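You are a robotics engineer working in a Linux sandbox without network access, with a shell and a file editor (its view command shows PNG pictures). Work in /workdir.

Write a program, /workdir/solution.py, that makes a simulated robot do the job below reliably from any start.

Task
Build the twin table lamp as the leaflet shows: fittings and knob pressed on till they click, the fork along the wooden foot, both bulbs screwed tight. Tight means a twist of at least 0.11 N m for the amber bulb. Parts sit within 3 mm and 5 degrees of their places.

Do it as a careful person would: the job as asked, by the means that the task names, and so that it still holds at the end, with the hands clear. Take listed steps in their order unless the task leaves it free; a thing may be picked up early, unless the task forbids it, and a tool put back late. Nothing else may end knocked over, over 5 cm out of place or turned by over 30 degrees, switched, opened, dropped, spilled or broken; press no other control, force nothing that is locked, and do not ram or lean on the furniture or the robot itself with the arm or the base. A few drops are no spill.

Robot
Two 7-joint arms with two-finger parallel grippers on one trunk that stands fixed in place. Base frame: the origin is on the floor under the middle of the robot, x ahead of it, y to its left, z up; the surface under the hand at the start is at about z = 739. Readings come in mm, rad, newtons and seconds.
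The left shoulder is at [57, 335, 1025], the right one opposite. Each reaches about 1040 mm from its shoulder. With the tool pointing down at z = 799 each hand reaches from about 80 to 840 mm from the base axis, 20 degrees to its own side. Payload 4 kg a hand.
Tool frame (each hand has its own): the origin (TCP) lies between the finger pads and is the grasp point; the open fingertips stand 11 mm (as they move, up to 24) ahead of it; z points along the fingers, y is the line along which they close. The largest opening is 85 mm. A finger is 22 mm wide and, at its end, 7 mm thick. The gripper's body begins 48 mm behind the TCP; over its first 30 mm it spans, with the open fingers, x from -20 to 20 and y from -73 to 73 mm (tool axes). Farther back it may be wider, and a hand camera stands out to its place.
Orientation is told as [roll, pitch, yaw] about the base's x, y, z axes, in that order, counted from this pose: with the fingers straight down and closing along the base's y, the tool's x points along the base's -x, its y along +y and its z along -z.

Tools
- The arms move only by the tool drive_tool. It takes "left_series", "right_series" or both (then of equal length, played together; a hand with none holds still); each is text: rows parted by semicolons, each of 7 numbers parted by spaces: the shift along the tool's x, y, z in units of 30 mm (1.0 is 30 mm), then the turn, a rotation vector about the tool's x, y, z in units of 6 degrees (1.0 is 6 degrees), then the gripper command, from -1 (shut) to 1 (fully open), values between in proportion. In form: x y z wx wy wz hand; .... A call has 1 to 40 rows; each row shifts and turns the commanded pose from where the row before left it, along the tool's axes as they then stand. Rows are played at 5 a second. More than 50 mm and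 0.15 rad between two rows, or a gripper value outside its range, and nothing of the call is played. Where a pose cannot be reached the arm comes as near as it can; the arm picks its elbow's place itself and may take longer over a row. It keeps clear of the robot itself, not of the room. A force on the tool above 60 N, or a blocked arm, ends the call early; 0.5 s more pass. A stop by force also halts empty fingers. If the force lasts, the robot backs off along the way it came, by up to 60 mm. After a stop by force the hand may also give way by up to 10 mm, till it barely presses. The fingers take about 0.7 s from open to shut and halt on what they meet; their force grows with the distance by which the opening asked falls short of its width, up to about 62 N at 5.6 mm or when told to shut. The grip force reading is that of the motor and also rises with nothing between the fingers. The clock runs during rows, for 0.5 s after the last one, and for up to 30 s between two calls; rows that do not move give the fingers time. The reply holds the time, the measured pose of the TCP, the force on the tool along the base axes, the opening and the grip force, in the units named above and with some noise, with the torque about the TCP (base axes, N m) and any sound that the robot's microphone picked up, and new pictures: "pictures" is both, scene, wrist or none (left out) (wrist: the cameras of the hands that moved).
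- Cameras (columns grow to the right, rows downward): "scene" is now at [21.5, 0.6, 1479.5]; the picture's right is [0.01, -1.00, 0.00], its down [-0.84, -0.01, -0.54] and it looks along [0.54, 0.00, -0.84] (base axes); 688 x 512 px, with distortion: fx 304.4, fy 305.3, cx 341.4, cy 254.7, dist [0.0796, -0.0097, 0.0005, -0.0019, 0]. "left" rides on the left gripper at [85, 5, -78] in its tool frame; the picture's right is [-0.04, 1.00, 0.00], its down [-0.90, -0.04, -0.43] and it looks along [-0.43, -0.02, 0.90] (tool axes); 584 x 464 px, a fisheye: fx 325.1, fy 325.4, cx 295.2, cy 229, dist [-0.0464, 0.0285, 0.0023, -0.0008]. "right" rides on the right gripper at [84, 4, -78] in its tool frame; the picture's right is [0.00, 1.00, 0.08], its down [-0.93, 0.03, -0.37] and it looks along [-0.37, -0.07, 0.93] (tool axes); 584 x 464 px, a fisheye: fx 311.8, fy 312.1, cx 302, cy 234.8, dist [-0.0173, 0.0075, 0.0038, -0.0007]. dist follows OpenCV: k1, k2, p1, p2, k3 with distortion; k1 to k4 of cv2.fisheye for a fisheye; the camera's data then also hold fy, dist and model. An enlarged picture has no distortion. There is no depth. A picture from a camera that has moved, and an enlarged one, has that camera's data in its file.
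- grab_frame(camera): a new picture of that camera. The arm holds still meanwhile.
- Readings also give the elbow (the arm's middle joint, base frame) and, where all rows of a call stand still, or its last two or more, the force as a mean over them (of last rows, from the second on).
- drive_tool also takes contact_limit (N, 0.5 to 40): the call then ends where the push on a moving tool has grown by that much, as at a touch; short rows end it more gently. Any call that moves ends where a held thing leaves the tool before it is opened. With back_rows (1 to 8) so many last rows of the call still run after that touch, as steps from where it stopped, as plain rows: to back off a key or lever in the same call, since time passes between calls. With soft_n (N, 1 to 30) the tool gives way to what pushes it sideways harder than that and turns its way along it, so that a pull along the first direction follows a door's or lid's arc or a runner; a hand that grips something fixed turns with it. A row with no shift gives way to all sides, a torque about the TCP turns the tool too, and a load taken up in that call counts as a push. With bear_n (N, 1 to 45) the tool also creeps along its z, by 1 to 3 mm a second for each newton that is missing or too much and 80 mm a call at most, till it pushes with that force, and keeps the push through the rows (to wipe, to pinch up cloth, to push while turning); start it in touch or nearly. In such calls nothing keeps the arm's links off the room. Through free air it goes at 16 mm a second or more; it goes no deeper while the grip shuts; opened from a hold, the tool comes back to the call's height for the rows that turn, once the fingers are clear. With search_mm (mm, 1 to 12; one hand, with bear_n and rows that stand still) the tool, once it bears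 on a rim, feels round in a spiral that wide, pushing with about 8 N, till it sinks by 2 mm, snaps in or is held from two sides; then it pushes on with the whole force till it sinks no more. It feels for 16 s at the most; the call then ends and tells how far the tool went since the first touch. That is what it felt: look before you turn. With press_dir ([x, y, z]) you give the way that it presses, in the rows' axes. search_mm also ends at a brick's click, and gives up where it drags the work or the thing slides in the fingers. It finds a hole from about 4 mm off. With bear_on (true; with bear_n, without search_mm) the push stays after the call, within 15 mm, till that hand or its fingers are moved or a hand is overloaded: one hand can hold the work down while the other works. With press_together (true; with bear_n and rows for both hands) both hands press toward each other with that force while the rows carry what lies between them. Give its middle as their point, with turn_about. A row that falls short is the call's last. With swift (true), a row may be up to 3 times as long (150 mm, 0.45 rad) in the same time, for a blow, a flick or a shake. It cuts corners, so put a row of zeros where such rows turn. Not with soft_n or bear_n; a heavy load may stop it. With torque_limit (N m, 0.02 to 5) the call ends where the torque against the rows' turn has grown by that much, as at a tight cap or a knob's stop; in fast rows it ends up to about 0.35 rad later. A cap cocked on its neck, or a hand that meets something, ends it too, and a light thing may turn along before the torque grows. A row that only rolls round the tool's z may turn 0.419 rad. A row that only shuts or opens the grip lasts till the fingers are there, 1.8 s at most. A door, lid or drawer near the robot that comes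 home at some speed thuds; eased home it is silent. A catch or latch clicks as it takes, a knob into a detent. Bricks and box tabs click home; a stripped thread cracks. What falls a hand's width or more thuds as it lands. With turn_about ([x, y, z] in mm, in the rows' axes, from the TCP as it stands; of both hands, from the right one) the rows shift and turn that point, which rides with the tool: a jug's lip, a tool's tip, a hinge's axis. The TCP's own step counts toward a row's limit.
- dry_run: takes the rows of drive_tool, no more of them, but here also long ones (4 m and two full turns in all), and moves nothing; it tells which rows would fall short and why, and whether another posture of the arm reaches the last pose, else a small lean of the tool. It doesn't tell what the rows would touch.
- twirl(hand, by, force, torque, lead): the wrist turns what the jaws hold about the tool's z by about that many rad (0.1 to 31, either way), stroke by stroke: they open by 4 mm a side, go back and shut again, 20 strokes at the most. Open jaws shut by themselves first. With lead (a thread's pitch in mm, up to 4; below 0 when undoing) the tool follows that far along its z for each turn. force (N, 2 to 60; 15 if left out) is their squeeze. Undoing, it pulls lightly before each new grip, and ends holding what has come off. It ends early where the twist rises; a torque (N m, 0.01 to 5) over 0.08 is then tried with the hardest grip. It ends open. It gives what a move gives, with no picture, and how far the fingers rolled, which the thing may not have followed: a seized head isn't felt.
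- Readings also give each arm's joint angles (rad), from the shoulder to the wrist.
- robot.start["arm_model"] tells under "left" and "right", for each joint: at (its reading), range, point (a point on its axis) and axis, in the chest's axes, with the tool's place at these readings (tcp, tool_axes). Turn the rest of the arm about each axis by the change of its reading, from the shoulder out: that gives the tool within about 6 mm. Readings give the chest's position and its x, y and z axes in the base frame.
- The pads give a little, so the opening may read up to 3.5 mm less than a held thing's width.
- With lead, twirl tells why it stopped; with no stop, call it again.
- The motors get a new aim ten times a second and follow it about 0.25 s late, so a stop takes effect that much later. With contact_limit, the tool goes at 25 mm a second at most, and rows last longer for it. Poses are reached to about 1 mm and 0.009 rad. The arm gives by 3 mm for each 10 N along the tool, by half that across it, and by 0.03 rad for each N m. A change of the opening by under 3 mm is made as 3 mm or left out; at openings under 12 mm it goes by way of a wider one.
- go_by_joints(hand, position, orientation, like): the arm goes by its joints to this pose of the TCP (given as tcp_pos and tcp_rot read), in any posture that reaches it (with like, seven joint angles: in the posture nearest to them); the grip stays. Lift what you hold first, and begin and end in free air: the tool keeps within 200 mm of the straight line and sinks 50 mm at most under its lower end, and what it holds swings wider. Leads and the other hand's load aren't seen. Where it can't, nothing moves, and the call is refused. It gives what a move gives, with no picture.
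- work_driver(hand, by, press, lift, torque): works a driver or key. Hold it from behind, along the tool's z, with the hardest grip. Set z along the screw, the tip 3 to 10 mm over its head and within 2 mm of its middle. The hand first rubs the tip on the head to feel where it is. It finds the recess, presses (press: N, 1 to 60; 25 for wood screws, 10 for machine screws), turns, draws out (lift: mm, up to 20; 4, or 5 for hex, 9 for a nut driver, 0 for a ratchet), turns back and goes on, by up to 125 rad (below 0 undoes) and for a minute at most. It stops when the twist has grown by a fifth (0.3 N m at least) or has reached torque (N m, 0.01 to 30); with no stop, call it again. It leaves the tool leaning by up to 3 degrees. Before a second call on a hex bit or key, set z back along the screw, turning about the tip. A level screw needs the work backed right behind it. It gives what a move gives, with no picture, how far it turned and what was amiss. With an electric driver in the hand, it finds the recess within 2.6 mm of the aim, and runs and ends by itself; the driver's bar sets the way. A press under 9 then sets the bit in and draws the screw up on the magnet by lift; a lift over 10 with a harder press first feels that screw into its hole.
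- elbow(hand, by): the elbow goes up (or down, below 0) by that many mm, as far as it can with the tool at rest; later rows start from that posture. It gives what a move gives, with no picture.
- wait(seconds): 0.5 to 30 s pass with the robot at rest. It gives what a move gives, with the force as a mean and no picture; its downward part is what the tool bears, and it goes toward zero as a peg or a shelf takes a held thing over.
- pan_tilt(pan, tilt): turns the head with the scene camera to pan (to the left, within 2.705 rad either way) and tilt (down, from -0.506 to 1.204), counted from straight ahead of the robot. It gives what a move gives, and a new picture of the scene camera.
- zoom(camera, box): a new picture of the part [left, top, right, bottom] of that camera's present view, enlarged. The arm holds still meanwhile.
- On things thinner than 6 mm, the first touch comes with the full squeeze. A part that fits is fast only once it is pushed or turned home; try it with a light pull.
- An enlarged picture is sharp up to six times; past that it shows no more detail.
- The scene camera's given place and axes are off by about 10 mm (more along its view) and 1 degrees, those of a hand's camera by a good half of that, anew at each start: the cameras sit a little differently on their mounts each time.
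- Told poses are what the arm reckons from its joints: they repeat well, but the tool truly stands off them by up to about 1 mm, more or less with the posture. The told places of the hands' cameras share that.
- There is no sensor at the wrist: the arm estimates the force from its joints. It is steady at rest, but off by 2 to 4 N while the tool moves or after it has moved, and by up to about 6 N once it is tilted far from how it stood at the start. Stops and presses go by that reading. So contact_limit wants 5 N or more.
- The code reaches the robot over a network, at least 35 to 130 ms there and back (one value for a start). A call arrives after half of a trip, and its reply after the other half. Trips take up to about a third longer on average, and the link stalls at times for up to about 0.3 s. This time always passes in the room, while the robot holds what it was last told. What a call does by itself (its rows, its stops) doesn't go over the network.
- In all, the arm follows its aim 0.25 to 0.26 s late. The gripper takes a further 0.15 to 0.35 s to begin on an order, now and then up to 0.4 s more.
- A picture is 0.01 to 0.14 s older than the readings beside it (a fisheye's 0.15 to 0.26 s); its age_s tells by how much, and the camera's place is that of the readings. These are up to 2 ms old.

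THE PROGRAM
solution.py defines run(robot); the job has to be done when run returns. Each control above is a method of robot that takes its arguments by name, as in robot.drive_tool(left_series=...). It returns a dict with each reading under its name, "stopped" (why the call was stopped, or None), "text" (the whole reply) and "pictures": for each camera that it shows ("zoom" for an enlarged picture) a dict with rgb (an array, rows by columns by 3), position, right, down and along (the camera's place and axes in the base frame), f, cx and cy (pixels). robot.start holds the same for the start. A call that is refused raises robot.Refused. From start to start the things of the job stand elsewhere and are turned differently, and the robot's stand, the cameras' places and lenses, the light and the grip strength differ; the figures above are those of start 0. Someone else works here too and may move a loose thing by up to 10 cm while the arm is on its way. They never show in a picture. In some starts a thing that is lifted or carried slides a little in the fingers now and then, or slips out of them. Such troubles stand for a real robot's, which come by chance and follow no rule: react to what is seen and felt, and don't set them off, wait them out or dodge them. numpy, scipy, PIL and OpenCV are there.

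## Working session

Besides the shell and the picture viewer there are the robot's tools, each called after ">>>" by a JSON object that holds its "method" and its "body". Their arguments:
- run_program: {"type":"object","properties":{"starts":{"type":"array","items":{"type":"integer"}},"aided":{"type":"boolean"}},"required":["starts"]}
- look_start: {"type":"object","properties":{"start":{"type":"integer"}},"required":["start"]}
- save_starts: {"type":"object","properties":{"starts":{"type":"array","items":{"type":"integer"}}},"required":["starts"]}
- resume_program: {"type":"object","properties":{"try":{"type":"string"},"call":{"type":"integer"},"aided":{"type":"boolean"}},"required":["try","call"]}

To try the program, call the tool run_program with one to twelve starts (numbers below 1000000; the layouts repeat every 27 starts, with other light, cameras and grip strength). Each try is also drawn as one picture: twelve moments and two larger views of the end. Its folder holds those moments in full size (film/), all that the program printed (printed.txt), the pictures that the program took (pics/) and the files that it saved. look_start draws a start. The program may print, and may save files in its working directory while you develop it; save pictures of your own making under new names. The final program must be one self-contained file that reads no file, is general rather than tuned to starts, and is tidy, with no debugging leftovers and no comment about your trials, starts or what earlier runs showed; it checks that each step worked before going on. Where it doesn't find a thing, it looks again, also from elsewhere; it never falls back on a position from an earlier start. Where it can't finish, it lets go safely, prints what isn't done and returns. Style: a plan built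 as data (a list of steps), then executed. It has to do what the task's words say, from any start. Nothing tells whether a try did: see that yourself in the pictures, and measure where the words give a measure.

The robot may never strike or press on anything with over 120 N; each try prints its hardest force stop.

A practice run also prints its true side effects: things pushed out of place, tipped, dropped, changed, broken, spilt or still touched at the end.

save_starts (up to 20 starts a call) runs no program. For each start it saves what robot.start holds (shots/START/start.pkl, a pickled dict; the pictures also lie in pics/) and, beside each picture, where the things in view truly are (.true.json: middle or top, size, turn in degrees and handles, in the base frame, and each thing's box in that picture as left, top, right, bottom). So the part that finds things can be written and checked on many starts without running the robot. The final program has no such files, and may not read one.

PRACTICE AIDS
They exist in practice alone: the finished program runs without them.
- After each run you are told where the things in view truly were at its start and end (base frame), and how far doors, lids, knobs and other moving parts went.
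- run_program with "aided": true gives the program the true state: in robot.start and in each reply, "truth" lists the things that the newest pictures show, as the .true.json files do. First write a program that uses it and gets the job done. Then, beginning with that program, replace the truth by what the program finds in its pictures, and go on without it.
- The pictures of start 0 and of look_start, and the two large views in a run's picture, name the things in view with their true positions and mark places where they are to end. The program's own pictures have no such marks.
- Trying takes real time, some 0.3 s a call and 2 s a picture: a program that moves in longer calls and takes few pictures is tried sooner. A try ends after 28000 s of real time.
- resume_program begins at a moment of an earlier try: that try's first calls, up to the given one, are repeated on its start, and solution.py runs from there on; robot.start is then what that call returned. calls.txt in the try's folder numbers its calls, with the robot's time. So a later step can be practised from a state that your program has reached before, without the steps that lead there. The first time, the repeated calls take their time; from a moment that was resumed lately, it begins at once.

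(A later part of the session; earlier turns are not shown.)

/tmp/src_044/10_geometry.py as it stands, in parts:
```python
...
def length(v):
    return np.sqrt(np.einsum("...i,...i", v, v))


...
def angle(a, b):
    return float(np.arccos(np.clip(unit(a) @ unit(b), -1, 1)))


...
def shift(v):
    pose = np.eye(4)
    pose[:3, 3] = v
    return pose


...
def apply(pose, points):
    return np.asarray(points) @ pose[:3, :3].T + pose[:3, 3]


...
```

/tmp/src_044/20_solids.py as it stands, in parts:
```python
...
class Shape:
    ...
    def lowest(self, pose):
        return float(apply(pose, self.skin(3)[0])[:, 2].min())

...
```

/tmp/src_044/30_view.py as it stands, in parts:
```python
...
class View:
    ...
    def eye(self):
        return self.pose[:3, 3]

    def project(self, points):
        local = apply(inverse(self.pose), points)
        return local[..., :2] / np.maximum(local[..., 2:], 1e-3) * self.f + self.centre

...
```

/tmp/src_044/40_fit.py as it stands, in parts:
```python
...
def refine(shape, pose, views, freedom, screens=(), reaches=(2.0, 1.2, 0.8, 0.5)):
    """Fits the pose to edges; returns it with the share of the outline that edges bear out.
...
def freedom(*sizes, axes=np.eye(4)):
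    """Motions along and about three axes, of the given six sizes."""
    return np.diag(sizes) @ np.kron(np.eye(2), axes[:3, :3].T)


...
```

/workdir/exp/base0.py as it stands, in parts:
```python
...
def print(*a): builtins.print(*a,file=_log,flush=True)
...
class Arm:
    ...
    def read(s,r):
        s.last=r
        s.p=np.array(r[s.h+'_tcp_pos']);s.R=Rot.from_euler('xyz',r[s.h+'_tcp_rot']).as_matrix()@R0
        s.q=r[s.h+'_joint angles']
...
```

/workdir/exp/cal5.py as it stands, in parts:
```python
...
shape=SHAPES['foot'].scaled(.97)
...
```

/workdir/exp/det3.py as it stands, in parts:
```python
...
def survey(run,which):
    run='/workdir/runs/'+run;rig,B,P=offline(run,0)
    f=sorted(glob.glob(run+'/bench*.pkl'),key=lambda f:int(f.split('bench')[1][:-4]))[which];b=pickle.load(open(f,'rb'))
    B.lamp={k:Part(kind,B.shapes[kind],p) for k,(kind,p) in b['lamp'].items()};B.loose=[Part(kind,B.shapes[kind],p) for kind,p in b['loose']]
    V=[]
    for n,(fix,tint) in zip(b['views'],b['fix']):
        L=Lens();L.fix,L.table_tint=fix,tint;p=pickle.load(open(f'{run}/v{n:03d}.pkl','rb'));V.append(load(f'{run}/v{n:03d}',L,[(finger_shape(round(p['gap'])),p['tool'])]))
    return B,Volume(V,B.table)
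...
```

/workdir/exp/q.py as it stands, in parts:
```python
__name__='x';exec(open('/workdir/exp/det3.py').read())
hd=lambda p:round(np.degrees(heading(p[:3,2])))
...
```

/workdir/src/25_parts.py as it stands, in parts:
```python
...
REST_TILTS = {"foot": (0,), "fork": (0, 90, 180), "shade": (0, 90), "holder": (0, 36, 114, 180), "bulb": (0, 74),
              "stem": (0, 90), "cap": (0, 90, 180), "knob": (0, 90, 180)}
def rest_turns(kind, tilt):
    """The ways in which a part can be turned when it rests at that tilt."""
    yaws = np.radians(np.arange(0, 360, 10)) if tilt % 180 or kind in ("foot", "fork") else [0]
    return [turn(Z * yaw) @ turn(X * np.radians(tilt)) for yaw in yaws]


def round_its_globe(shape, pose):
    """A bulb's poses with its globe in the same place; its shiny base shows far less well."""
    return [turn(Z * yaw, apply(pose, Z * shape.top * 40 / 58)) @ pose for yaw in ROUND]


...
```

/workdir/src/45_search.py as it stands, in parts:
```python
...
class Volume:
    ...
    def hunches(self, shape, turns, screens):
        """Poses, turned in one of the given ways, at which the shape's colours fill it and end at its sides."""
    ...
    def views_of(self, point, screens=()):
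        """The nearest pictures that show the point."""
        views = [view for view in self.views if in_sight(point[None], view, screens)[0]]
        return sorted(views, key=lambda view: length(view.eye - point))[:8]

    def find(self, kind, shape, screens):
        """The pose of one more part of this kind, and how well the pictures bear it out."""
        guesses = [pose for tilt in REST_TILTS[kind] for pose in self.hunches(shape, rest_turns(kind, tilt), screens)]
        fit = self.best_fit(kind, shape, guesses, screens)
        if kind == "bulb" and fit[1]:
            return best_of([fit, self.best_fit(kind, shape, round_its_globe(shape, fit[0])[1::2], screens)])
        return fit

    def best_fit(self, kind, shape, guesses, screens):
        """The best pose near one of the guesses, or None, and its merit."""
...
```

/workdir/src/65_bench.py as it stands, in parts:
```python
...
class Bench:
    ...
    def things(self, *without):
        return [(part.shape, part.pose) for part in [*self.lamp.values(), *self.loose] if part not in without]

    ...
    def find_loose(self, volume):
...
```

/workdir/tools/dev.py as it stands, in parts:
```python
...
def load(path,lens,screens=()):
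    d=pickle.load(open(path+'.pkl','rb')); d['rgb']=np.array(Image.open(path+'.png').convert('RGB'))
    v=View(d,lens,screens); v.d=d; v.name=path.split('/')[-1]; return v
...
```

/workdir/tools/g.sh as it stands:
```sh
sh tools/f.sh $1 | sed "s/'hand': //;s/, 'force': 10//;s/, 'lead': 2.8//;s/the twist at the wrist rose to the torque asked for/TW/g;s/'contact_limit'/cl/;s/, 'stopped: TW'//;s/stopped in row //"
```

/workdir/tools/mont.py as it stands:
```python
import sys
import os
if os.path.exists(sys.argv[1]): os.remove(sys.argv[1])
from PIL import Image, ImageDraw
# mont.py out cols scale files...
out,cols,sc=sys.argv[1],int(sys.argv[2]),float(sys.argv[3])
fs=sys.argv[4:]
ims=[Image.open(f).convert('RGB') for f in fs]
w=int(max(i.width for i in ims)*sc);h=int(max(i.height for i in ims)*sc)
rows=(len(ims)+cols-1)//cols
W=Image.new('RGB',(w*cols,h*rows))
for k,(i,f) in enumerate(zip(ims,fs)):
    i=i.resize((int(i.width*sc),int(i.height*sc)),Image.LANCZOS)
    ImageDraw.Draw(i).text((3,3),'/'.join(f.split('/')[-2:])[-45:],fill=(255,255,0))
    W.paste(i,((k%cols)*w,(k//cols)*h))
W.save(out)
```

```bash
cd /workdir; cat tools/h.sh; for s in 296 323 293 270 271 272; do echo == $s; grep -c "heard: snap" runs/049_start$s/*.txt runs/049_start$s/*.log 2>/dev/null; done; ls runs/049_start293 | grep -v '^v[0-9]' | head -20; sh tools/h.sh 049_start293 | cut -c1-200 | head -120
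```

```text
sh tools/g.sh runs/$1 | grep -v "fit spot_foot" | grep -v "{cl: 12}.*gap [0-9.]* *$" | cut -c1-170
== 296
runs/049_start296/calls.txt:0
runs/049_start296/log.txt:6
runs/049_start296/printed.txt:0
== 323
runs/049_start323/calls.txt:0
runs/049_start323/log.txt:6
runs/049_start323/printed.txt:0
== 293
runs/049_start293/calls.txt:0
runs/049_start293/log.txt:6
runs/049_start293/printed.txt:0
== 270
runs/049_start270/calls.txt:0
runs/049_start270/log.txt:6
runs/049_start270/printed.txt:0
== 271
runs/049_start271/calls.txt:0
runs/049_start271/log.txt:6
runs/049_start271/printed.txt:0
== 272
runs/049_start272/calls.txt:0
runs/049_start272/log.txt:6
runs/049_start272/printed.txt:0
bench061.pkl
bench168.pkl
bench325.pkl
calls.txt
film
film.png
fits.pkl
log.txt
pics
printed.txt
solution.py
 #1 pan_tilt r {'pan': 0, 'tilt': 0.95} t 1.1 [430.5 -161.6 1080.6] F [0. 0. 0.] gap 85.3 
STEP press_on knob call 3 cpu 1
bench [587.4 -7. 749.3] 0.947
fit fit foot [34, 38] d [0.4 0.1 0. ] rot [0. 0. 0.1] m 0.74
fit update knob [36, 32] d [2.2 -1.4 -0. ] rot [0.4 5.4 -0. ] m 0.02
way 123 right cost 2.4 width 27 lean 15 15 [773.1 -83.4 779. ] [528.2 14.7 812.4]
fit sight knob [67] d [0.5 -1.3 0. ] rot [0. -0. -0.] m 0.87
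fit sight knob [69] d [0.3 -0.2 -0. ] rot [0. -0. -0.] m 0.82
 #70 r {cl: 8} t 173.8 [773.3 -84.7 778.3] F [-1.2 -0.9 1.9] gap 39.2 
fit sight_load knob [73] d [0.5 0.5 0.4] rot [0. 0.5 0. ] m 0.82
fit sight_load knob [76] d [-0.4 0.1 -0.5] rot [0. -0.1 -0. ] m 0.79
fit sight_seat foot [77] d [-0.2 -1. 0.2] rot [0. 0. -0.] m 0.75
fit sight_load knob [79] d [0.2 -0.3 -0. ] rot [0. 0.2 -0. ] m 0.78
fit sight_seat foot [77, 80] d [-0.1 -0.9 0.2] rot [0. 0. -0.] m 0.72
togo 15.4 side [-0.2 -0.1]
 #82 r {cl: 6} t 189.6 [527.8 14.2 812.5] F [-2.4 -0.1 1.3] gap 26.3 8 (right hand): TOUCH 
togo 0.7 side [0.4 -0.4]
 #84 r {'bear_n': 14} t 192.3 [528. 14.2 812.2] F [-5.2 -2. 13.6] gap 26.3 
 #85 r {'bear_n': 22} t 194.0 [527.9 14.2 812. ] F [-8.1 -4.3 21.8] gap 26.3 
 #86 r {'bear_n': 1} t 195.8 [527.9 13.7 812.4] F [-2.5 0.5 0.8] gap 26.3 
togo 0.6 side [0.3 0.1]
fit leave_in_seat knob [89] d [0.1 -0.2 0.5] rot [0.2 -0.2 0. ] m 0.91
fit sight knob [93] d [-2.3 -0.3 0. ] rot [0. 0. 0.] m 0.84
 #95 l {cl: 8} t 215.0 [529.3 14.7 824.9] F [1.3 2.2 2.5] gap 0.0 14 (left hand): TOUCH 
 #97 l {'bear_n': 25} t 217.5 [529.4 14.7 823.5] F [-3.8 5.8 23.6] gap 0.0 ['heard: snap']
 #98 l {'bear_n': 1} t 219.2 [529. 14.9 823.7] F [1.2 1.1 1. ] gap 0.0 
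STEP press_on stem call 99 cpu 85
way 639 left cost 0.3 width 19 lean 0 0 [607.2 251.5 826.3] [588.5 -18.2 861.3]
fit sight stem [104] d [-2.1 -0.2 0. ] rot [0. 0. 0.] m 0.69
fit sight stem [106] d [0.4 0.1 0. ] rot [0. 0. 0.] m 0.68
 #107 l {cl: 8} t 240.4 [605.2 251.7 825.6] F [1.2 -0.9 0.7] gap 31.0 
fit sight_load stem [110] d [0.6 0. 0.1] rot [0. 0.4 -0. ] m 0.68
 #112 l t 248.6 [554.4 77.9 940.2] F [0.1 0.8 -0.8] gap 0.0 14 (left hand): the held thing left the tool ['heard: thud']
TROUBLE the stem slipped out of the fingers
fit fit foot [164, 145] d [-0.7 -0.5 0. ] rot [0. 0. 0.2] m 0.65
fit update stem [164, 145] d [0.4 -0.5 17. ] rot [-0.2 0.1 0. ] m 0.17
way 60 left cost 56.0 width 19 lean 60 -30 [548.8 227.3 773.8] [595.4 -5.6 831.4]
way 60 left cost 7.5 width 19 lean 30 -60 [542.8 254.1 778.5] [397.2 114.9 823.8]
way 60 left cost 0.9 width 19 lean 0 0 [545.1 243.9 776.2] [373.2 -4.7 781.2]
way 60 left cost 0.9 width 19 lean 0 0 [545.1 243.9 776.2] [357.3 118.1 781.2]
fit sight stem [176] d [-1. 1.5 0. ] rot [0. 0. -0.2] m 0.81
fit sight stem [178] d [-0.1 0.5 0. ] rot [-0. 0. 0.] m 0.81
 #179 l {cl: 8} t 398.5 [542.1 256.4 777.6] F [-1. 0.8 0.1] gap 31.7 
fit sight_load stem [182] d [1.4 0.7 -0.2] rot [-0. 0.2 0. ] m 0.89
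 #189 l {cl: 5} t 419.3 [395.7 115.2 825.7] F [-2.1 0.9 5.4] gap 18.7 
way 860 right cost 0.3 width 19 lean 0 0 [379.9 105.4 826.3] [587.8 -18.7 861.3]
fit sight stem [195] d [-0.4 0.2 0. ] rot [-0. 0. 0.] m 0.90
fit sight stem [197] d [0.3 0.3 0. ] rot [-0. 0. 0.] m 0.85
 #198 r {cl: 8} t 446.0 [379.2 106.6 826.8] F [-1.8 -1.4 1. ] gap 31.0 
fit sight_load stem [201] d [-0.3 0.9 -0.1] rot [-0.1 -0.4 0. ] m 0.75
fit sight_load stem [204] d [0.4 -0.3 -0.1] rot [-0. 0.2 -0. ] m 0.76
fit sight_seat foot [205] d [0.8 0. 0.3] rot [0. 0. 0.] m 0.94
fit sight_load stem [207] d [-0.1 -0. -0.1] rot [-0.1 -0.2 0. ] m 0.79
fit sight_seat foot [205, 208] d [0.9 -0.1 0.2] rot [0. 0. 0.] m 0.80
togo 23.7 side [-0.2 -0.5]
 #210 r {cl: 6} t 461.9 [588.9 -18.6 863.2] F [-1.7 0.6 1.1] gap 18.7 11 (right hand): TOUCH 
togo 1.6 side [0.4 -0.1]
 #212 r {'bear_n': 14} t 463.9 [589.2 -18.3 863.1] F [-4.4 -1.4 14.5] gap 18.7 
 #213 r {'bear_n': 22} t 465.7 [589.3 -18.3 863. ] F [-6.6 -2.7 21.6] gap 18.7 
 #214 r {'bear_n': 1} t 467.4 [588.7 -18.4 863.2] F [0.3 0.6 0.3] gap 18.7 
togo 1.6 side [0.6 -0.1]
fit leave_in_seat stem [217] d [-1.3 -0.4 0.9] rot [-0.1 0.7 0. ] m 0.88
fit sight stem [221] d [-0.2 -0.7 0. ] rot [0. 0. -0.] m 0.90
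 #223 r {cl: 8} t 485.3 [589.2 -19.4 886.2] F [-1.4 -1.3 1.8] gap 0.0 14 (right hand): TOUCH 
 #225 r {'bear_n': 25} t 487.3 [590.6 -18.1 886.2] F [-5.2 -2.6 24.5] gap 0.0 
 #226 r {'bear_n': 35} t 489.1 [590.5 -18.1 885.1] F [-8.6 -4.5 34.9] gap 0.0 ['heard: snap']
 #227 r {'bear_n': 1} t 490.8 [588.6 -18.9 885.1] F [-2. -0.2 0.9] gap 0.0 
STEP press_on fork call 228 cpu 154
way 159 left cost 6.7 width 19 lean 8 8 [755.2 165.9 841.9] [588.6 -16.8 914.2]
fit sight fork [233] d [0.8 -0.2 1.4] rot [-0. 0. -0.1] m 0.74
fit sight fork [235] d [-0.5 0. -0.4] rot [0. 0. -0.] m 0.74
 #236 l {cl: 8} t 507.9 [755.7 166.2 843.3] F [-0.2 1.6 0.8] gap 31.7 
fit sight_load fork [239] d [-0.3 0.6 0.3] rot [-0. -0. 0.] m 0.71
fit sight_load fork [242] d [0.1 -0.2 -0.1] rot [0. -0.1 -0. ] m 0.72
fit sight_seat stem [243] d [-1.7 0.4 0. ] rot [0. 0. -0.] m 0.87
fit sight_load fork [245] d [-0.1 -0.1 -0.1] rot [-0. 0.2 -0. ] m 0.73
fit sight_seat stem [243, 246] d [-1.1 -1.6 -0. ] rot [0. 0. -0.] m 0.54
togo 23.1 side [0.4 0.5]
 #248 l {cl: 6} t 523.8 [587.6 -19. 920.9] F [-0.2 0.2 1. ] gap 18.7 
fit sight_load fork [249] d [-1.9 0.3 -0.1] rot [0. -2.4 0.1] m 0.73
togo 6.0 side [-1.7 0.7]
 #250 l {cl: 6} t 525.7 [587.4 -18.7 917. ] F [-1.5 1.2 2. ] gap 18.7 6 (left hand): TOUCH ['heard: snap']
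togo 2.1 side [-1.6 0.8]
 #251 l {'bear_n': 1} t 527.5 [587.4 -18.9 917.1] F [-1. 1.5 0.8] gap 18.7 
togo 2.2 side [-1.6 0.7]
fit leave_in_seat fork [254] d [-0.1 2.1 -10.2] rot [0.4 -0.4 19.9] m 0.74
STEP press_on cap call 254 cpu 158
way 322 left cost 1.3 width 26 lean 0 0 [539.5 271.1 788.2] [587.6 -20.4 915.9]
fit sight cap [263] d [-1.2 -0.8 0. ] rot [0. 0. 0.] m 0.55
fit sight cap [265] d [5.9 1. 0. ] rot [0. 0. 0.] m 0.56
 #266 l {cl: 8} t 558.4 [543.8 271.3 787.5] F [-0.5 -0.7 0.8] gap 38.5 
TROUBLE the fingers did not close on the cap
fit fit foot [321, 302] d [0.2 0.2 0. ] rot [0. 0. -0.3] m 0.56
fit follow ? [321, 302] d [0.5 1.4 0. ] rot [0. 0. 0.1] m 0.67
fit update cap [321, 308] d [2.2 -0.9 -0.6] rot [-0.5 0.6 -0. ] m 0.00
way 300 left cost 1.2 width 26 lean 0 0 [539.7 267.9 776.7] [588.3 -18.8 915.9]
fit sight cap [334] d [0.2 -0.6 0. ] rot [0. 0. 0.] m 0.86
fit sight cap [336] d [-0.2 -0. 0. ] rot [0. 0. 0.] m 0.89
 #337 l {cl: 8} t 725.4 [539.8 267.3 776.5] F [-0.9 0. 2.3] gap 37.4 
fit sight_load cap [340] d [0. 0.7 0.1] rot [0. 0. 0.] m 0.89
fit sight_load cap [343] d [2.9 -0.2 2.4] rot [-0. -0.1 0. ] m 0.82
fit sight_seat fork [344] d [-1.8 0.4 0.2] rot [0. 0. 0.5] m 0.64
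fit sight_load cap [346] d [0. -0.1 0.1] rot [0. -0. 0.] m 0.80
fit sight_seat fork [344, 347] d [-1.4 0.3 0.7] rot [0. 0. 0.5] m 0.75
togo 14.5 side [0.2 -0.4]
 #349 l {cl: 6} t 741.7 [585.4 -17. 923.4] F [-0.1 0.2 1.3] gap 25.2 8 (left hand): TOUCH 
togo 4.4 side [0.8 -0.2]
 #351 l {'bear_n': 14} t 743.8 [585.5 -17.7 922.1] F [-1.3 0.7 12.8] gap 25.2 ['heard: snap']
 #352 l {'bear_n': 1} t 745.6 [585.7 -17.5 922.1] F [0.4 -1.8 2.1] gap 25.2 
togo 3.1 side [1.4 0.2]
fit leave_in_seat cap [355] d [0.3 -0.3 0.3] rot [-0.1 0. 0. ] m 0.87
STEP press_on first holder call 355 cpu 217
way 769 right cost 0.2 width 27 lean 0 0 [508.7 -171.4 799.4] [529.6 -21.9 942.7]
fit sight holder [364] d [-0.8 -0.7 -0.1] rot [0. 0. -0.] m 0.82
fit sight holder [366] d [-0.1 0. 0.1] rot [0. 0. -0.] m 0.82
 #367 r {cl: 8} t 778.1 [508. -172.6 800.2] F [-1.8 0.3 2. ] gap 39.2 
fit sight_load holder [372] d [-0. -0.2 0.4] rot [0.1 -0.1 0. ] m 0.69
fit sight_load holder [375] d [-0. 0.2 0. ] rot [0.1 -0. 0. ] m 0.71
fit sight_seat fork [376] d [-0. -0.2 0.1] rot [0. 0. 0.] m 0.85
fit sight_load holder [378] d [-0.2 -0.1 0.2] rot [0.1 0. 0. ] m 0.72
```

View /workdir/runs/049_start293/film.png

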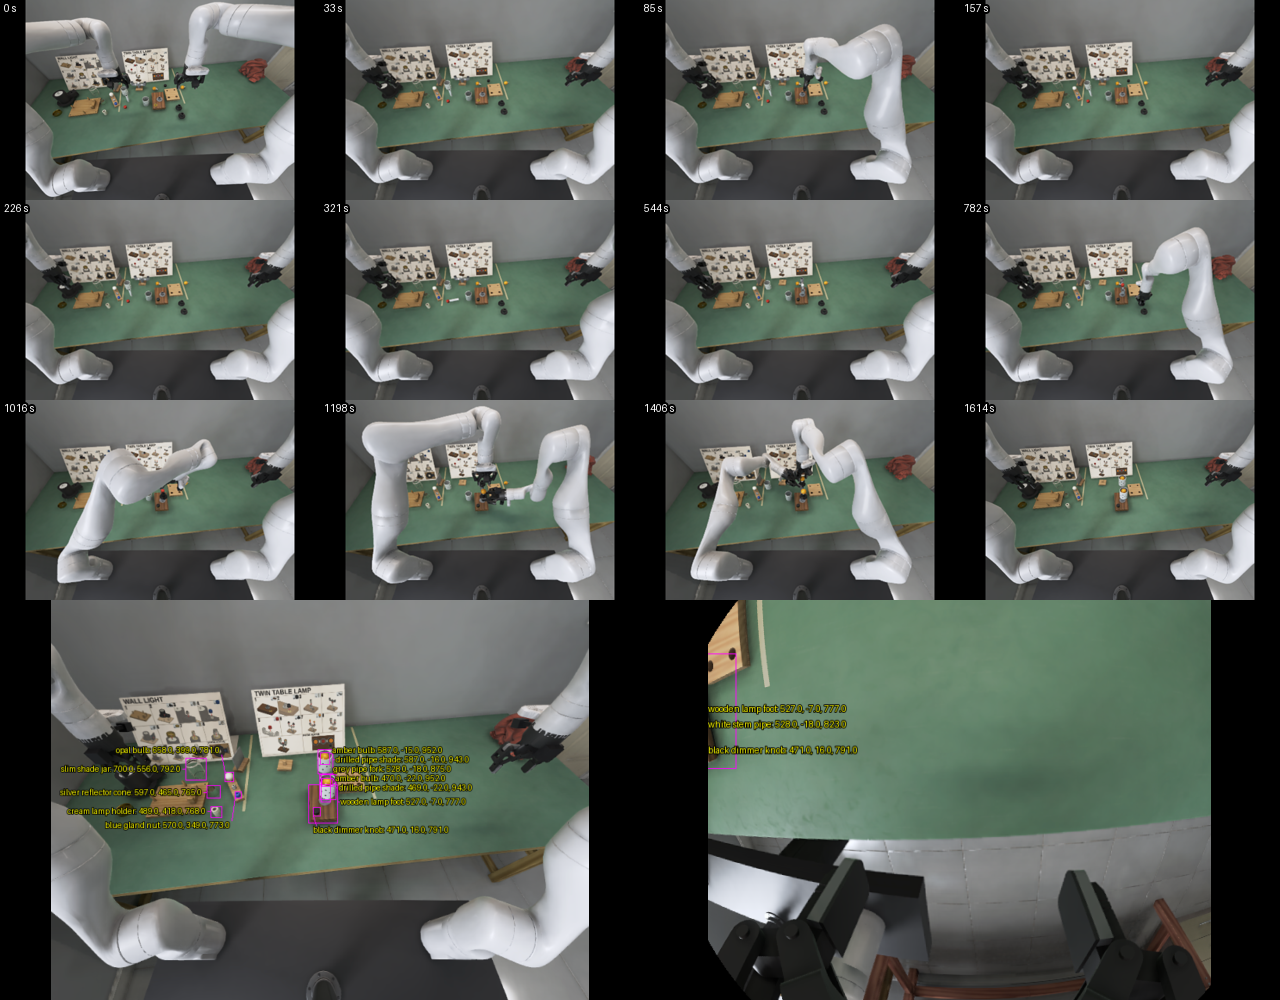

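```bash
cd /workdir && sh tools/h.sh 049_start323 | cut -c1-170 | grep -n -B8 -A12 TROUBLE; echo; for s in 296 323; do sh tools/h.sh 049_start$s | sed -n '/STEP screw_in first/,/STEP set_on first/p' | grep "way\|STEP\|fit sight bulb\|sight_load bulb\|togo" | cut -c1-150; done; cat exp/det3.py
```

```text
84- #194 r {'bear_n': 22} t 374.8 [606.1 -125.5 907.7] F [-5.4 -4.8 22.6] gap 25.4 ['heard: snap']
85- #195 r {'bear_n': 1} t 376.6 [606. -125.5 907.8] F [-1. -2.9 1.8] gap 25.4 
86-togo 1.1 side [0.6 -0. ]
87-fit leave_in_seat cap [198] d [0.1 -0. 0.6] rot [-0.2 0.1 0. ] m 0.92
88-STEP press_on first holder call 198 cpu 109
89-way 672 right cost 0.3 width 26 lean 0 0 [481.7 -312.7 790. ] [597.8 -180.7 931.2]
90-fit sight holder [207] d [-1.1 3.7 0.1] rot [0. 0. 0.] m 0.82
91-fit sight holder [209] d [-4.6 5.2 -0. ] rot [0. 0. 0.] m 0.00
92:TROUBLE the holder is not where it was
93-fit fit foot [261, 246] d [0.2 -0. 0. ] rot [0. 0. 0.1] m 0.70
94-fit follow ? [261, 240] d [0. -0.2 0. ] rot [0. 0. -0.2] m 0.80
95-fit update holder [246, 244] d [0.6 -2.5 13.8] rot [1.4 -0.2 0. ] m 0.19
96-way 723 right cost 0.3 width 26 lean 0 0 [460. -162.6 790. ] [597.8 -180.9 931.2]
97-fit sight holder [274] d [-0.2 0.3 0.1] rot [0. 0. 0.] m 0.80
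98-fit sight holder [276] d [0.1 0.1 0.1] rot [0. 0. 0.] m 0.80
99- #277 r {cl: 8} t 554.4 [459.8 -162. 790.2] F [0.5 -1.9 -0.7] gap 38.2 
100-fit sight_load holder [280] d [0. 0.2 -0.1] rot [-0. 0.1 -0. ] m 0.75
101-fit sight_load holder [283] d [-0. 0.1 -0.1] rot [0. 0. 0.] m 0.72
102-fit sight_seat fork [284] d [-0.4 -0.5 0.1] rot [0. 0. 0.] m 0.84
103-fit sight_load holder [286] d [0.2 -0. 0.3] rot [-0. -0. 0.] m 0.75
104-fit sight_seat fork [284, 287] d [-0.5 -0.5 0.2] rot [0. 0. 0.1] m 0.83

STEP screw_in first bulb call 287 cpu 133
way 421 right cost 4.9 width 34 lean 15 -59 [717.2 -165.1 769.8] [600.7 -194.1 957. ]
fit sight bulb [298] d [-0.2 -0.4 -0. ] rot [0. 0. 1.] m 0.72
fit sight bulb [300] d [0.2 0.2 -0. ] rot [0. 0. 0.] m 0.75
fit sight_load bulb [304] d [0.5 0.8 1. ] rot [-0. 0.6 -0. ] m 0.72
fit sight_load bulb [307] d [-0.2 -0.1 0.2] rot [-0. 0.6 -0. ] m 0.78
fit sight_load bulb [310] d [-0.3 -0.1 0.2] rot [-0. 0.1 -0. ] m 0.80
togo 19.5 side [-0. 0.1]
togo 8.1 side [0.3 -0. ]
STEP screw_in second bulb call 352 cpu 149
way 265 right cost 59.6 width 34 lean 38 -36 [694.4 -339.8 767.3] [620.9 -76.5 961.1]
way 265 right cost 21.8 width 54 lean 0 0 [698.6 -320.4 761.9] [413.8 -162.2 761.9]
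fit sight bulb [366] d [1.4 -0. -0. ] rot [0. -0. -3.2] m 0.73
fit sight bulb [368] d [0. -0.3 -0. ] rot [0. 0. -0.2] m 0.75
fit sight_load bulb [372] d [0.3 0.5 0.8] rot [-0. 0. 0.] m 0.67
way 475 right cost 4.3 width 34 lean 38 -37 [419.2 -181.3 767.3] [621. -76.4 961.1]
fit sight bulb [395] d [-1.2 -0.2 -0. ] rot [0. -0. 2.1] m 0.71
fit sight bulb [397] d [-0. 0.2 -0. ] rot [0. 0. -0.1] m 0.74
fit sight_load bulb [402] d [0.1 0.9 0.8] rot [-0. 0.3 -0. ] m 0.78
fit sight_load bulb [408] d [-0.3 -0.2 0.6] rot [0. 0.3 -0. ] m 0.84
fit sight_load bulb [411] d [-0.2 -0.1 0.4] rot [0.1 -0. 0. ] m 0.82
togo 19.7 side [-0.3 0.4]
togo 5.9 side [-0.4 0.2]
STEP set_on first shade call 450 cpu 172
STEP screw_in first bulb call 341 cpu 161
way 408 right cost 4.8 width 34 lean 15 -59 [718.3 -165.7 771.1] [600.7 -193.4 956.2]
fit sight bulb [352] d [0.2 1. -0. ] rot [0. 0. 2.] m 0.82
fit sight bulb [354] d [-0.2 0.1 -0. ] rot [0. 0. -0.3] m 0.84
fit sight_load bulb [358] d [0.3 -0.1 0.8] rot [0. 0.8 0. ] m 0.77
fit sight_load bulb [363] d [-0. 0.2 -0.2] rot [-0. 0.2 0. ] m 0.79
fit sight_load bulb [366] d [0.2 0.2 -0.1] rot [-0. 0. 0.] m 0.79
togo 18.8 side [0.4 0.7]
togo 7.1 side [0.9 0.1]
STEP screw_in second bulb call 408 cpu 176
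way 260 right cost 70.5 width 34 lean 30 -44 [694.8 -335.4 769.6] [608.9 -60.4 959.2]
way 260 right cost 44.9 width 53 lean 0 0 [698.8 -317.7 763.4] [471.9 139.3 763.4]
fit sight bulb [422] d [1.3 0.2 -0. ] rot [0. -0. -3.7] m 0.82
fit sight bulb [424] d [0.3 -0. -0. ] rot [0. 0. -0.6] m 0.91
fit sight_load bulb [428] d [-0.4 -0.2 0.9] rot [-0. 0.2 0. ] m 0.79
way 442 right cost 4.8 width 34 lean 23 -52 [484.1 127.4 770.5] [608. -59.5 957.8]
fit sight bulb [444] d [-0.3 -0.3 -0. ] rot [0. 0. 2.3] m 0.79
fit sight bulb [446] d [0.3 0. -0. ] rot [-0. 0. -0.1] m 0.81
fit sight_load bulb [450] d [0.7 0.1 1.3] rot [0. 0.8 -0. ] m 0.73
fit sight_load bulb [455] d [-1. -0.3 -1. ] rot [-0. -0.3 0. ] m 0.65
fit sight_load bulb [458] d [-0.2 0.3 -0.3] rot [-0. -0.1 0. ] m 0.68
togo 18.8 side [-0.2 -0.4]
togo 8.9 side [1.3 0.5]
STEP set_on first shade call 497 cpu 196
# replays Volume.find for one kind on a survey of a run: RUN:INDEX:KIND[,KIND]
exec(open('/workdir/tools/dev.py').read());exec(open('/workdir/tools/off.py').read())
def survey(run,which):
    run='/workdir/runs/'+run;rig,B,P=offline(run,0)
    f=sorted(glob.glob(run+'/bench*.pkl'),key=lambda f:int(f.split('bench')[1][:-4]))[which];b=pickle.load(open(f,'rb'))
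    B.lamp={k:Part(kind,B.shapes[kind],p) for k,(kind,p) in b['lamp'].items()};B.loose=[Part(kind,B.shapes[kind],p) for kind,p in b['loose']]
    V=[]
    for n,(fix,tint) in zip(b['views'],b['fix']):
        L=Lens();L.fix,L.table_tint=fix,tint;p=pickle.load(open(f'{run}/v{n:03d}.pkl','rb'));V.append(load(f'{run}/v{n:03d}',L,[(finger_shape(round(p['gap'])),p['tool'])]))
    return B,Volume(V,B.table)
if __name__=='__main__':
  _bo=best_of
  def best_of(fits):
    fits=list(fits)
    if sys._getframe(1).f_code.co_name=='find':
        top=_bo(fits)[0];d={}
        for p,m in fits:
            if p is not None and length(apply(p,S.middle)-apply(top,S.middle))<15: t=round(np.degrees(angle(p[:3,2],Z)));d[t]=max(d.get(t,0),round(float(m),2))
        print(a,kind,None if top is None else apply(top,S.middle).round(),d,flush=True)
    return _bo(fits)
  for a in sys.argv[1:]:
    run,w,kinds=a.split(':');B,vol=survey(run.replace('_','_start'),int(w))
    for kind in kinds.split(','):
        S=B.shapes[kind];vol.find(kind,S,B.things(*[p for p in B.loose if p.kind==kind]))
```

```bash
cd /workdir && ls runs/049_start323/v20[5-9]* ; python tools/mont.py /tmp/m.png 2 0.7 runs/049_start323/v207.png runs/049_start323/v209.png 2>&1 || ls runs/049_start323/pics | sed -n 100,130p; python - <<'EOF'
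import pickle,glob
import numpy as np
for r in ('049_start323','049_start293'):
  for f in sorted(glob.glob(f'/workdir/runs/{r}/bench*.pkl')):
    b=pickle.load(open(f,'rb'))
    print(f[-30:],[(k,np.round(p[:3,3]).tolist(),round(np.degrees(np.arccos(np.clip(p[2,2],-1,1))))) for k,p in b['loose'] if k in('holder','cap','stem')])
EOF
```

```text
runs/049_start323/v205.pkl
runs/049_start323/v205.png
runs/049_start323/v207.pkl
runs/049_start323/v207.png
runs/049_start323/v209.pkl
runs/049_start323/v209.png
runs/049_start323/bench059.pkl [('holder', [460.0, -163.0, 740.0], 0), ('holder', [482.0, -313.0, 740.0], 0), ('stem', [507.0, 57.0, 740.0], 0), ('cap', [616.0, 125.0, 740.0], 0)]
runs/049_start323/bench265.pkl [('holder', [476.0, -235.0, 740.0], 0), ('holder', [460.0, -163.0, 740.0], 0)]
runs/049_start293/bench061.pkl [('holder', [432.0, -182.0, 749.0], 0), ('holder', [508.0, -171.0, 749.0], 0), ('stem', [607.0, 252.0, 749.0], 0), ('cap', [541.0, 270.0, 749.0], 0)]
runs/049_start293/bench168.pkl [('holder', [508.0, -171.0, 749.0], 0), ('holder', [431.0, -182.0, 749.0], 0), ('stem', [559.0, 181.0, 759.0], 90), ('cap', [540.0, 271.0, 761.0], 0)]
runs/049_start293/bench325.pkl [('holder', [509.0, -171.0, 749.0], 0), ('holder', [432.0, -182.0, 749.0], 0), ('cap', [540.0, 268.0, 749.0], 0)]
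```

View /tmp/m.png

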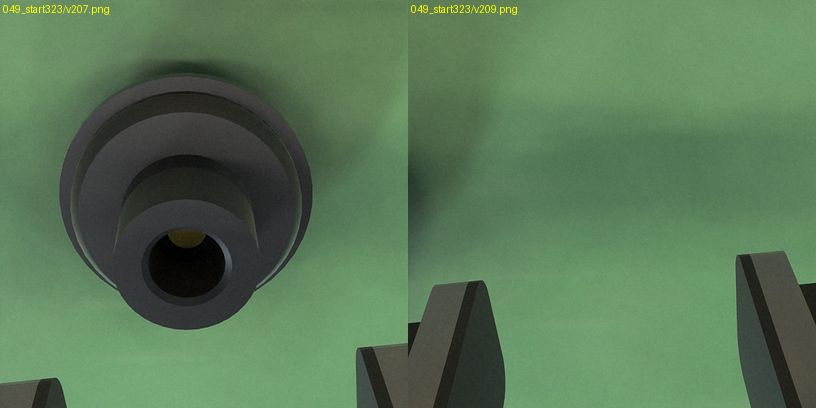

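```bash
cd /workdir && cat > exp/q2.py <<'EOF'
__name__='x';exec(open('/workdir/exp/det3.py').read())
B,vol=survey('049_start293',1);S=B.shapes['cap']
scr=B.things(*[p for p in B.loose if p.kind=='cap'])
_bo=best_of
def best_of(fits):
    fits=list(fits)
    if sys._getframe(1).f_code.co_name=='best_fit':
        for p,m in fits:
            if p is not None: print('  fit',p[:3,3].round(1),round(np.degrees(angle(p[:3,2],Z))),round(m,2))
    return _bo(fits)
for tilt in REST_TILTS['cap']:
    print(tilt,[apply(p,S.middle).round().tolist() for p in vol.hunches(S,rest_turns('cap',tilt),scr)][:6])
p,m=vol.find('cap',S,scr)
V=vol.views_of(apply(p,S.middle),scr)
print([v.eye.round().tolist() for v in V])
g=shift([540,268,B.table]);print(refine(S,g,V,freedom(3,3,3,0,0,0.2),scr,(S.radius/20,2,1.5,1.2)))
ims=[]
for v in V:
    c=v.project(apply(g,S.middle)[None])[0].astype(int)
    im=np.pad(v.rgb,((60,60),(60,60),(0,0)))[c[1]:c[1]+120,c[0]:c[0]+120];ims.append(cv2.resize(im,None,fx=1.3,fy=1.3))
cv2.imwrite('/tmp/m2.png',np.hstack(ims)[...,::-1])
EOF
OMP_NUM_THREADS=1 python exp/q2.py
```

```text
0 [[540.0, 270.0, 767.0], [540.0, 285.0, 757.0], [540.0, 255.0, 777.0]]
90 [[540.0, 270.0, 762.0], [540.0, 270.0, 762.0], [540.0, 270.0, 762.0], [540.0, 270.0, 762.0], [540.0, 255.0, 782.0], [540.0, 255.0, 782.0]]
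180 [[540.0, 270.0, 757.0]]
  fit [539.1 270.9 743.2] 0 0.35
  fit [539.5 271.1 760.8] 0 0.42
  fit [534.  280.4 754.8] 90 0.37
  fit [535.8 281.7 754.5] 90 0.4
  fit [530.1 277.1 754.9] 90 0.33
  fit [542.  264.2 756.5] 90 0.33
[[712.0, 347.0, 994.0], [487.0, 267.0, 1082.0], [514.0, 318.0, 1136.0], [613.0, 330.0, 1153.0], [588.0, 94.0, 1128.0], [344.0, 63.0, 1060.0], [587.0, 82.0, 1129.0], [612.0, 90.0, 1153.0]]
(array([[  1.  ,  -0.  ,   0.  , 539.18],
       [  0.  ,   1.  ,   0.  , 270.6 ],
       [  0.  ,   0.  ,   1.  , 749.68],
       [  0.  ,   0.  ,   0.  ,   1.  ]]), 0.7593892812728882)
```

View /tmp/m2.png

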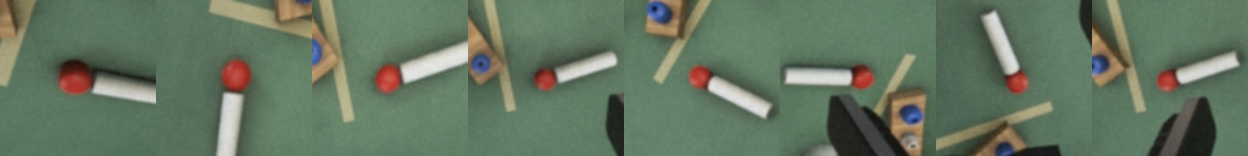

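```bash
cd /workdir && cp -r src /tmp/src_049 && python tools/sub.py <<'EOF'
@@@ src/45_search.py
<<<<
        fit = self.best_fit(kind, shape, guesses, screens)
        if kind == "bulb" and fit[1]:
            return best_of([fit, self.best_fit(kind, shape, round_its_globe(shape, fit[0])[1::2], screens)])
        return fit
====
        pose, merit = self.best_fit(kind, shape, guesses, screens)
        if not merit:
            return pose, merit
        on_table = shift(Z * (self.table - shape.lowest(pose))) @ pose
        others = [on_table, *(round_its_globe(shape, pose)[1::2] if kind == "bulb" else ())]
        return best_of([(pose, merit), self.best_fit(kind, shape, others, screens)])
>>>>
EOF
sh tools/build.sh dbg; cat src/47_calibrate.py | head -30; cat > exp/q3.py <<'EOF'
__name__='x';exec(open('/workdir/exp/det3.py').read())
for a in sys.argv[1:]:
    run,w=a.split(':');B,vol=survey(run,int(w));old=list(B.loose);t=time.time()
    B.find_loose(vol);o=[]
    for p in old:
        q=min([q for q in B.loose if q.kind==p.kind],key=lambda q:length(q.middle-p.middle),default=None)
        if q is None: o.append(f'{p.kind} LOST')
        elif length(q.middle-p.middle)>1.5 or angle(q.pose[:3,2],p.pose[:3,2])>0.2: o.append(f'{p.kind} {(q.middle-p.middle).round(1)} {np.degrees(angle(q.pose[:3,2],p.pose[:3,2])):.0f}')
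    print(a,len(old),len(B.loose),*o,round(time.time()-t),flush=True)
EOF
(OMP_NUM_THREADS=1 python exp/q3.py 049_start293:1 049_start293:0 049_start296:0 049_start323:0 049_start270:0 049_start271:0 049_start272:0 044_start23:1 044_start23:2 > /tmp/a.txt 2>&1 &
OMP_NUM_THREADS=1 python exp/q3.py 048_start24:0 048_start25:0 048_start26:0 048_start49:0 048_start50:0 048_start98:0 044_start18:0 044_start19:0 044_start20:0  > /tmp/b.txt 2>&1; wait); cat /tmp/a.txt /tmp/b.txt
```

```text
# ---------------------------------------------------------------- calibration on the wooden foot

def learn_table_colour(views, table):
    points = grid(spaced(280, 760, 15), spaced(-450, 450, 15), [table])
    for lens in {view.lens for view in views}:
        tints = [sample(view.tint, view.project(points[in_sight(points, view, ())]))
                 for view in views if view.lens is lens]
        lens.table_tint = np.median(np.vstack(tints), 0)


def showing_whole(shape, pose, views):
    return [view for view in views if in_sight(apply(pose, shape.skin(15)[0]), view, ()).mean() > 0.85]


def apparent_pose(shape, rough, view):
    """The pose that fits one picture alone, whatever that camera's errors, and its merit."""
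    way = unit(apply(rough, shape.middle) - view.eye)
    guesses = [shift(way * depth) @ pose
               for depth in (-16, 0, 16) for pose in swivelled(shape, rough, Z, (-0.07, 0, 0.07))]
    pose, _ = locate(shape, guesses, [view], freedom(15, 15, 15, 0.02, 0.02, 0.08), span=18)
    return locate(shape, [pose], [view], freedom(10, 10, 10, 0.03, 0.03, 0.05), span=0)


def rough_foot(shape, volume):
    """Where the foot about is, while the cameras are not yet calibrated, and the merit of that."""
    fits = [(None, 0.0)]
    for pose in list(volume.hunches(shape, rest_turns("foot", 0), ()))[::4]:
        for view in showing_whole(shape, pose, volume.views_of(pose[:3, 3]))[:2]:
            seen, merit = best_of(apparent_pose(shape, guess, view) for guess in swivelled(shape, pose, Z, (0, np.pi)))
            middle = view.on_level(view.project(apply(seen, shape.middle)), volume.table + shape.middle[2])
049_start293:1 9 9 cap [ -0.3  -0.4 -11.5] 0 45
049_start293:0 10 10 cap [0.1 2.7 0. ] 0 56
049_start296:0 10 10 48
049_start323:0 10 10 48
049_start270:0 10 10 40
049_start271:0 10 10 46
049_start272:0 10 10 stem [ 2.1 -0.7  0. ] 0 35
044_start23:1 9 9 25
044_start23:2 9 9 23
048_start24:0 10 10 45
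048_start25:0 10 10 holder [ 0.4 -1.7  0. ] 0 49
048_start26:0 10 10 45
048_start49:0 10 10 45
048_start50:0 10 10 bulb [0.8 1.2 0. ] 14 46
048_start98:0 10 10 45
044_start18:0 10 10 41
044_start19:0 10 10 27
044_start20:0 10 10 24
```

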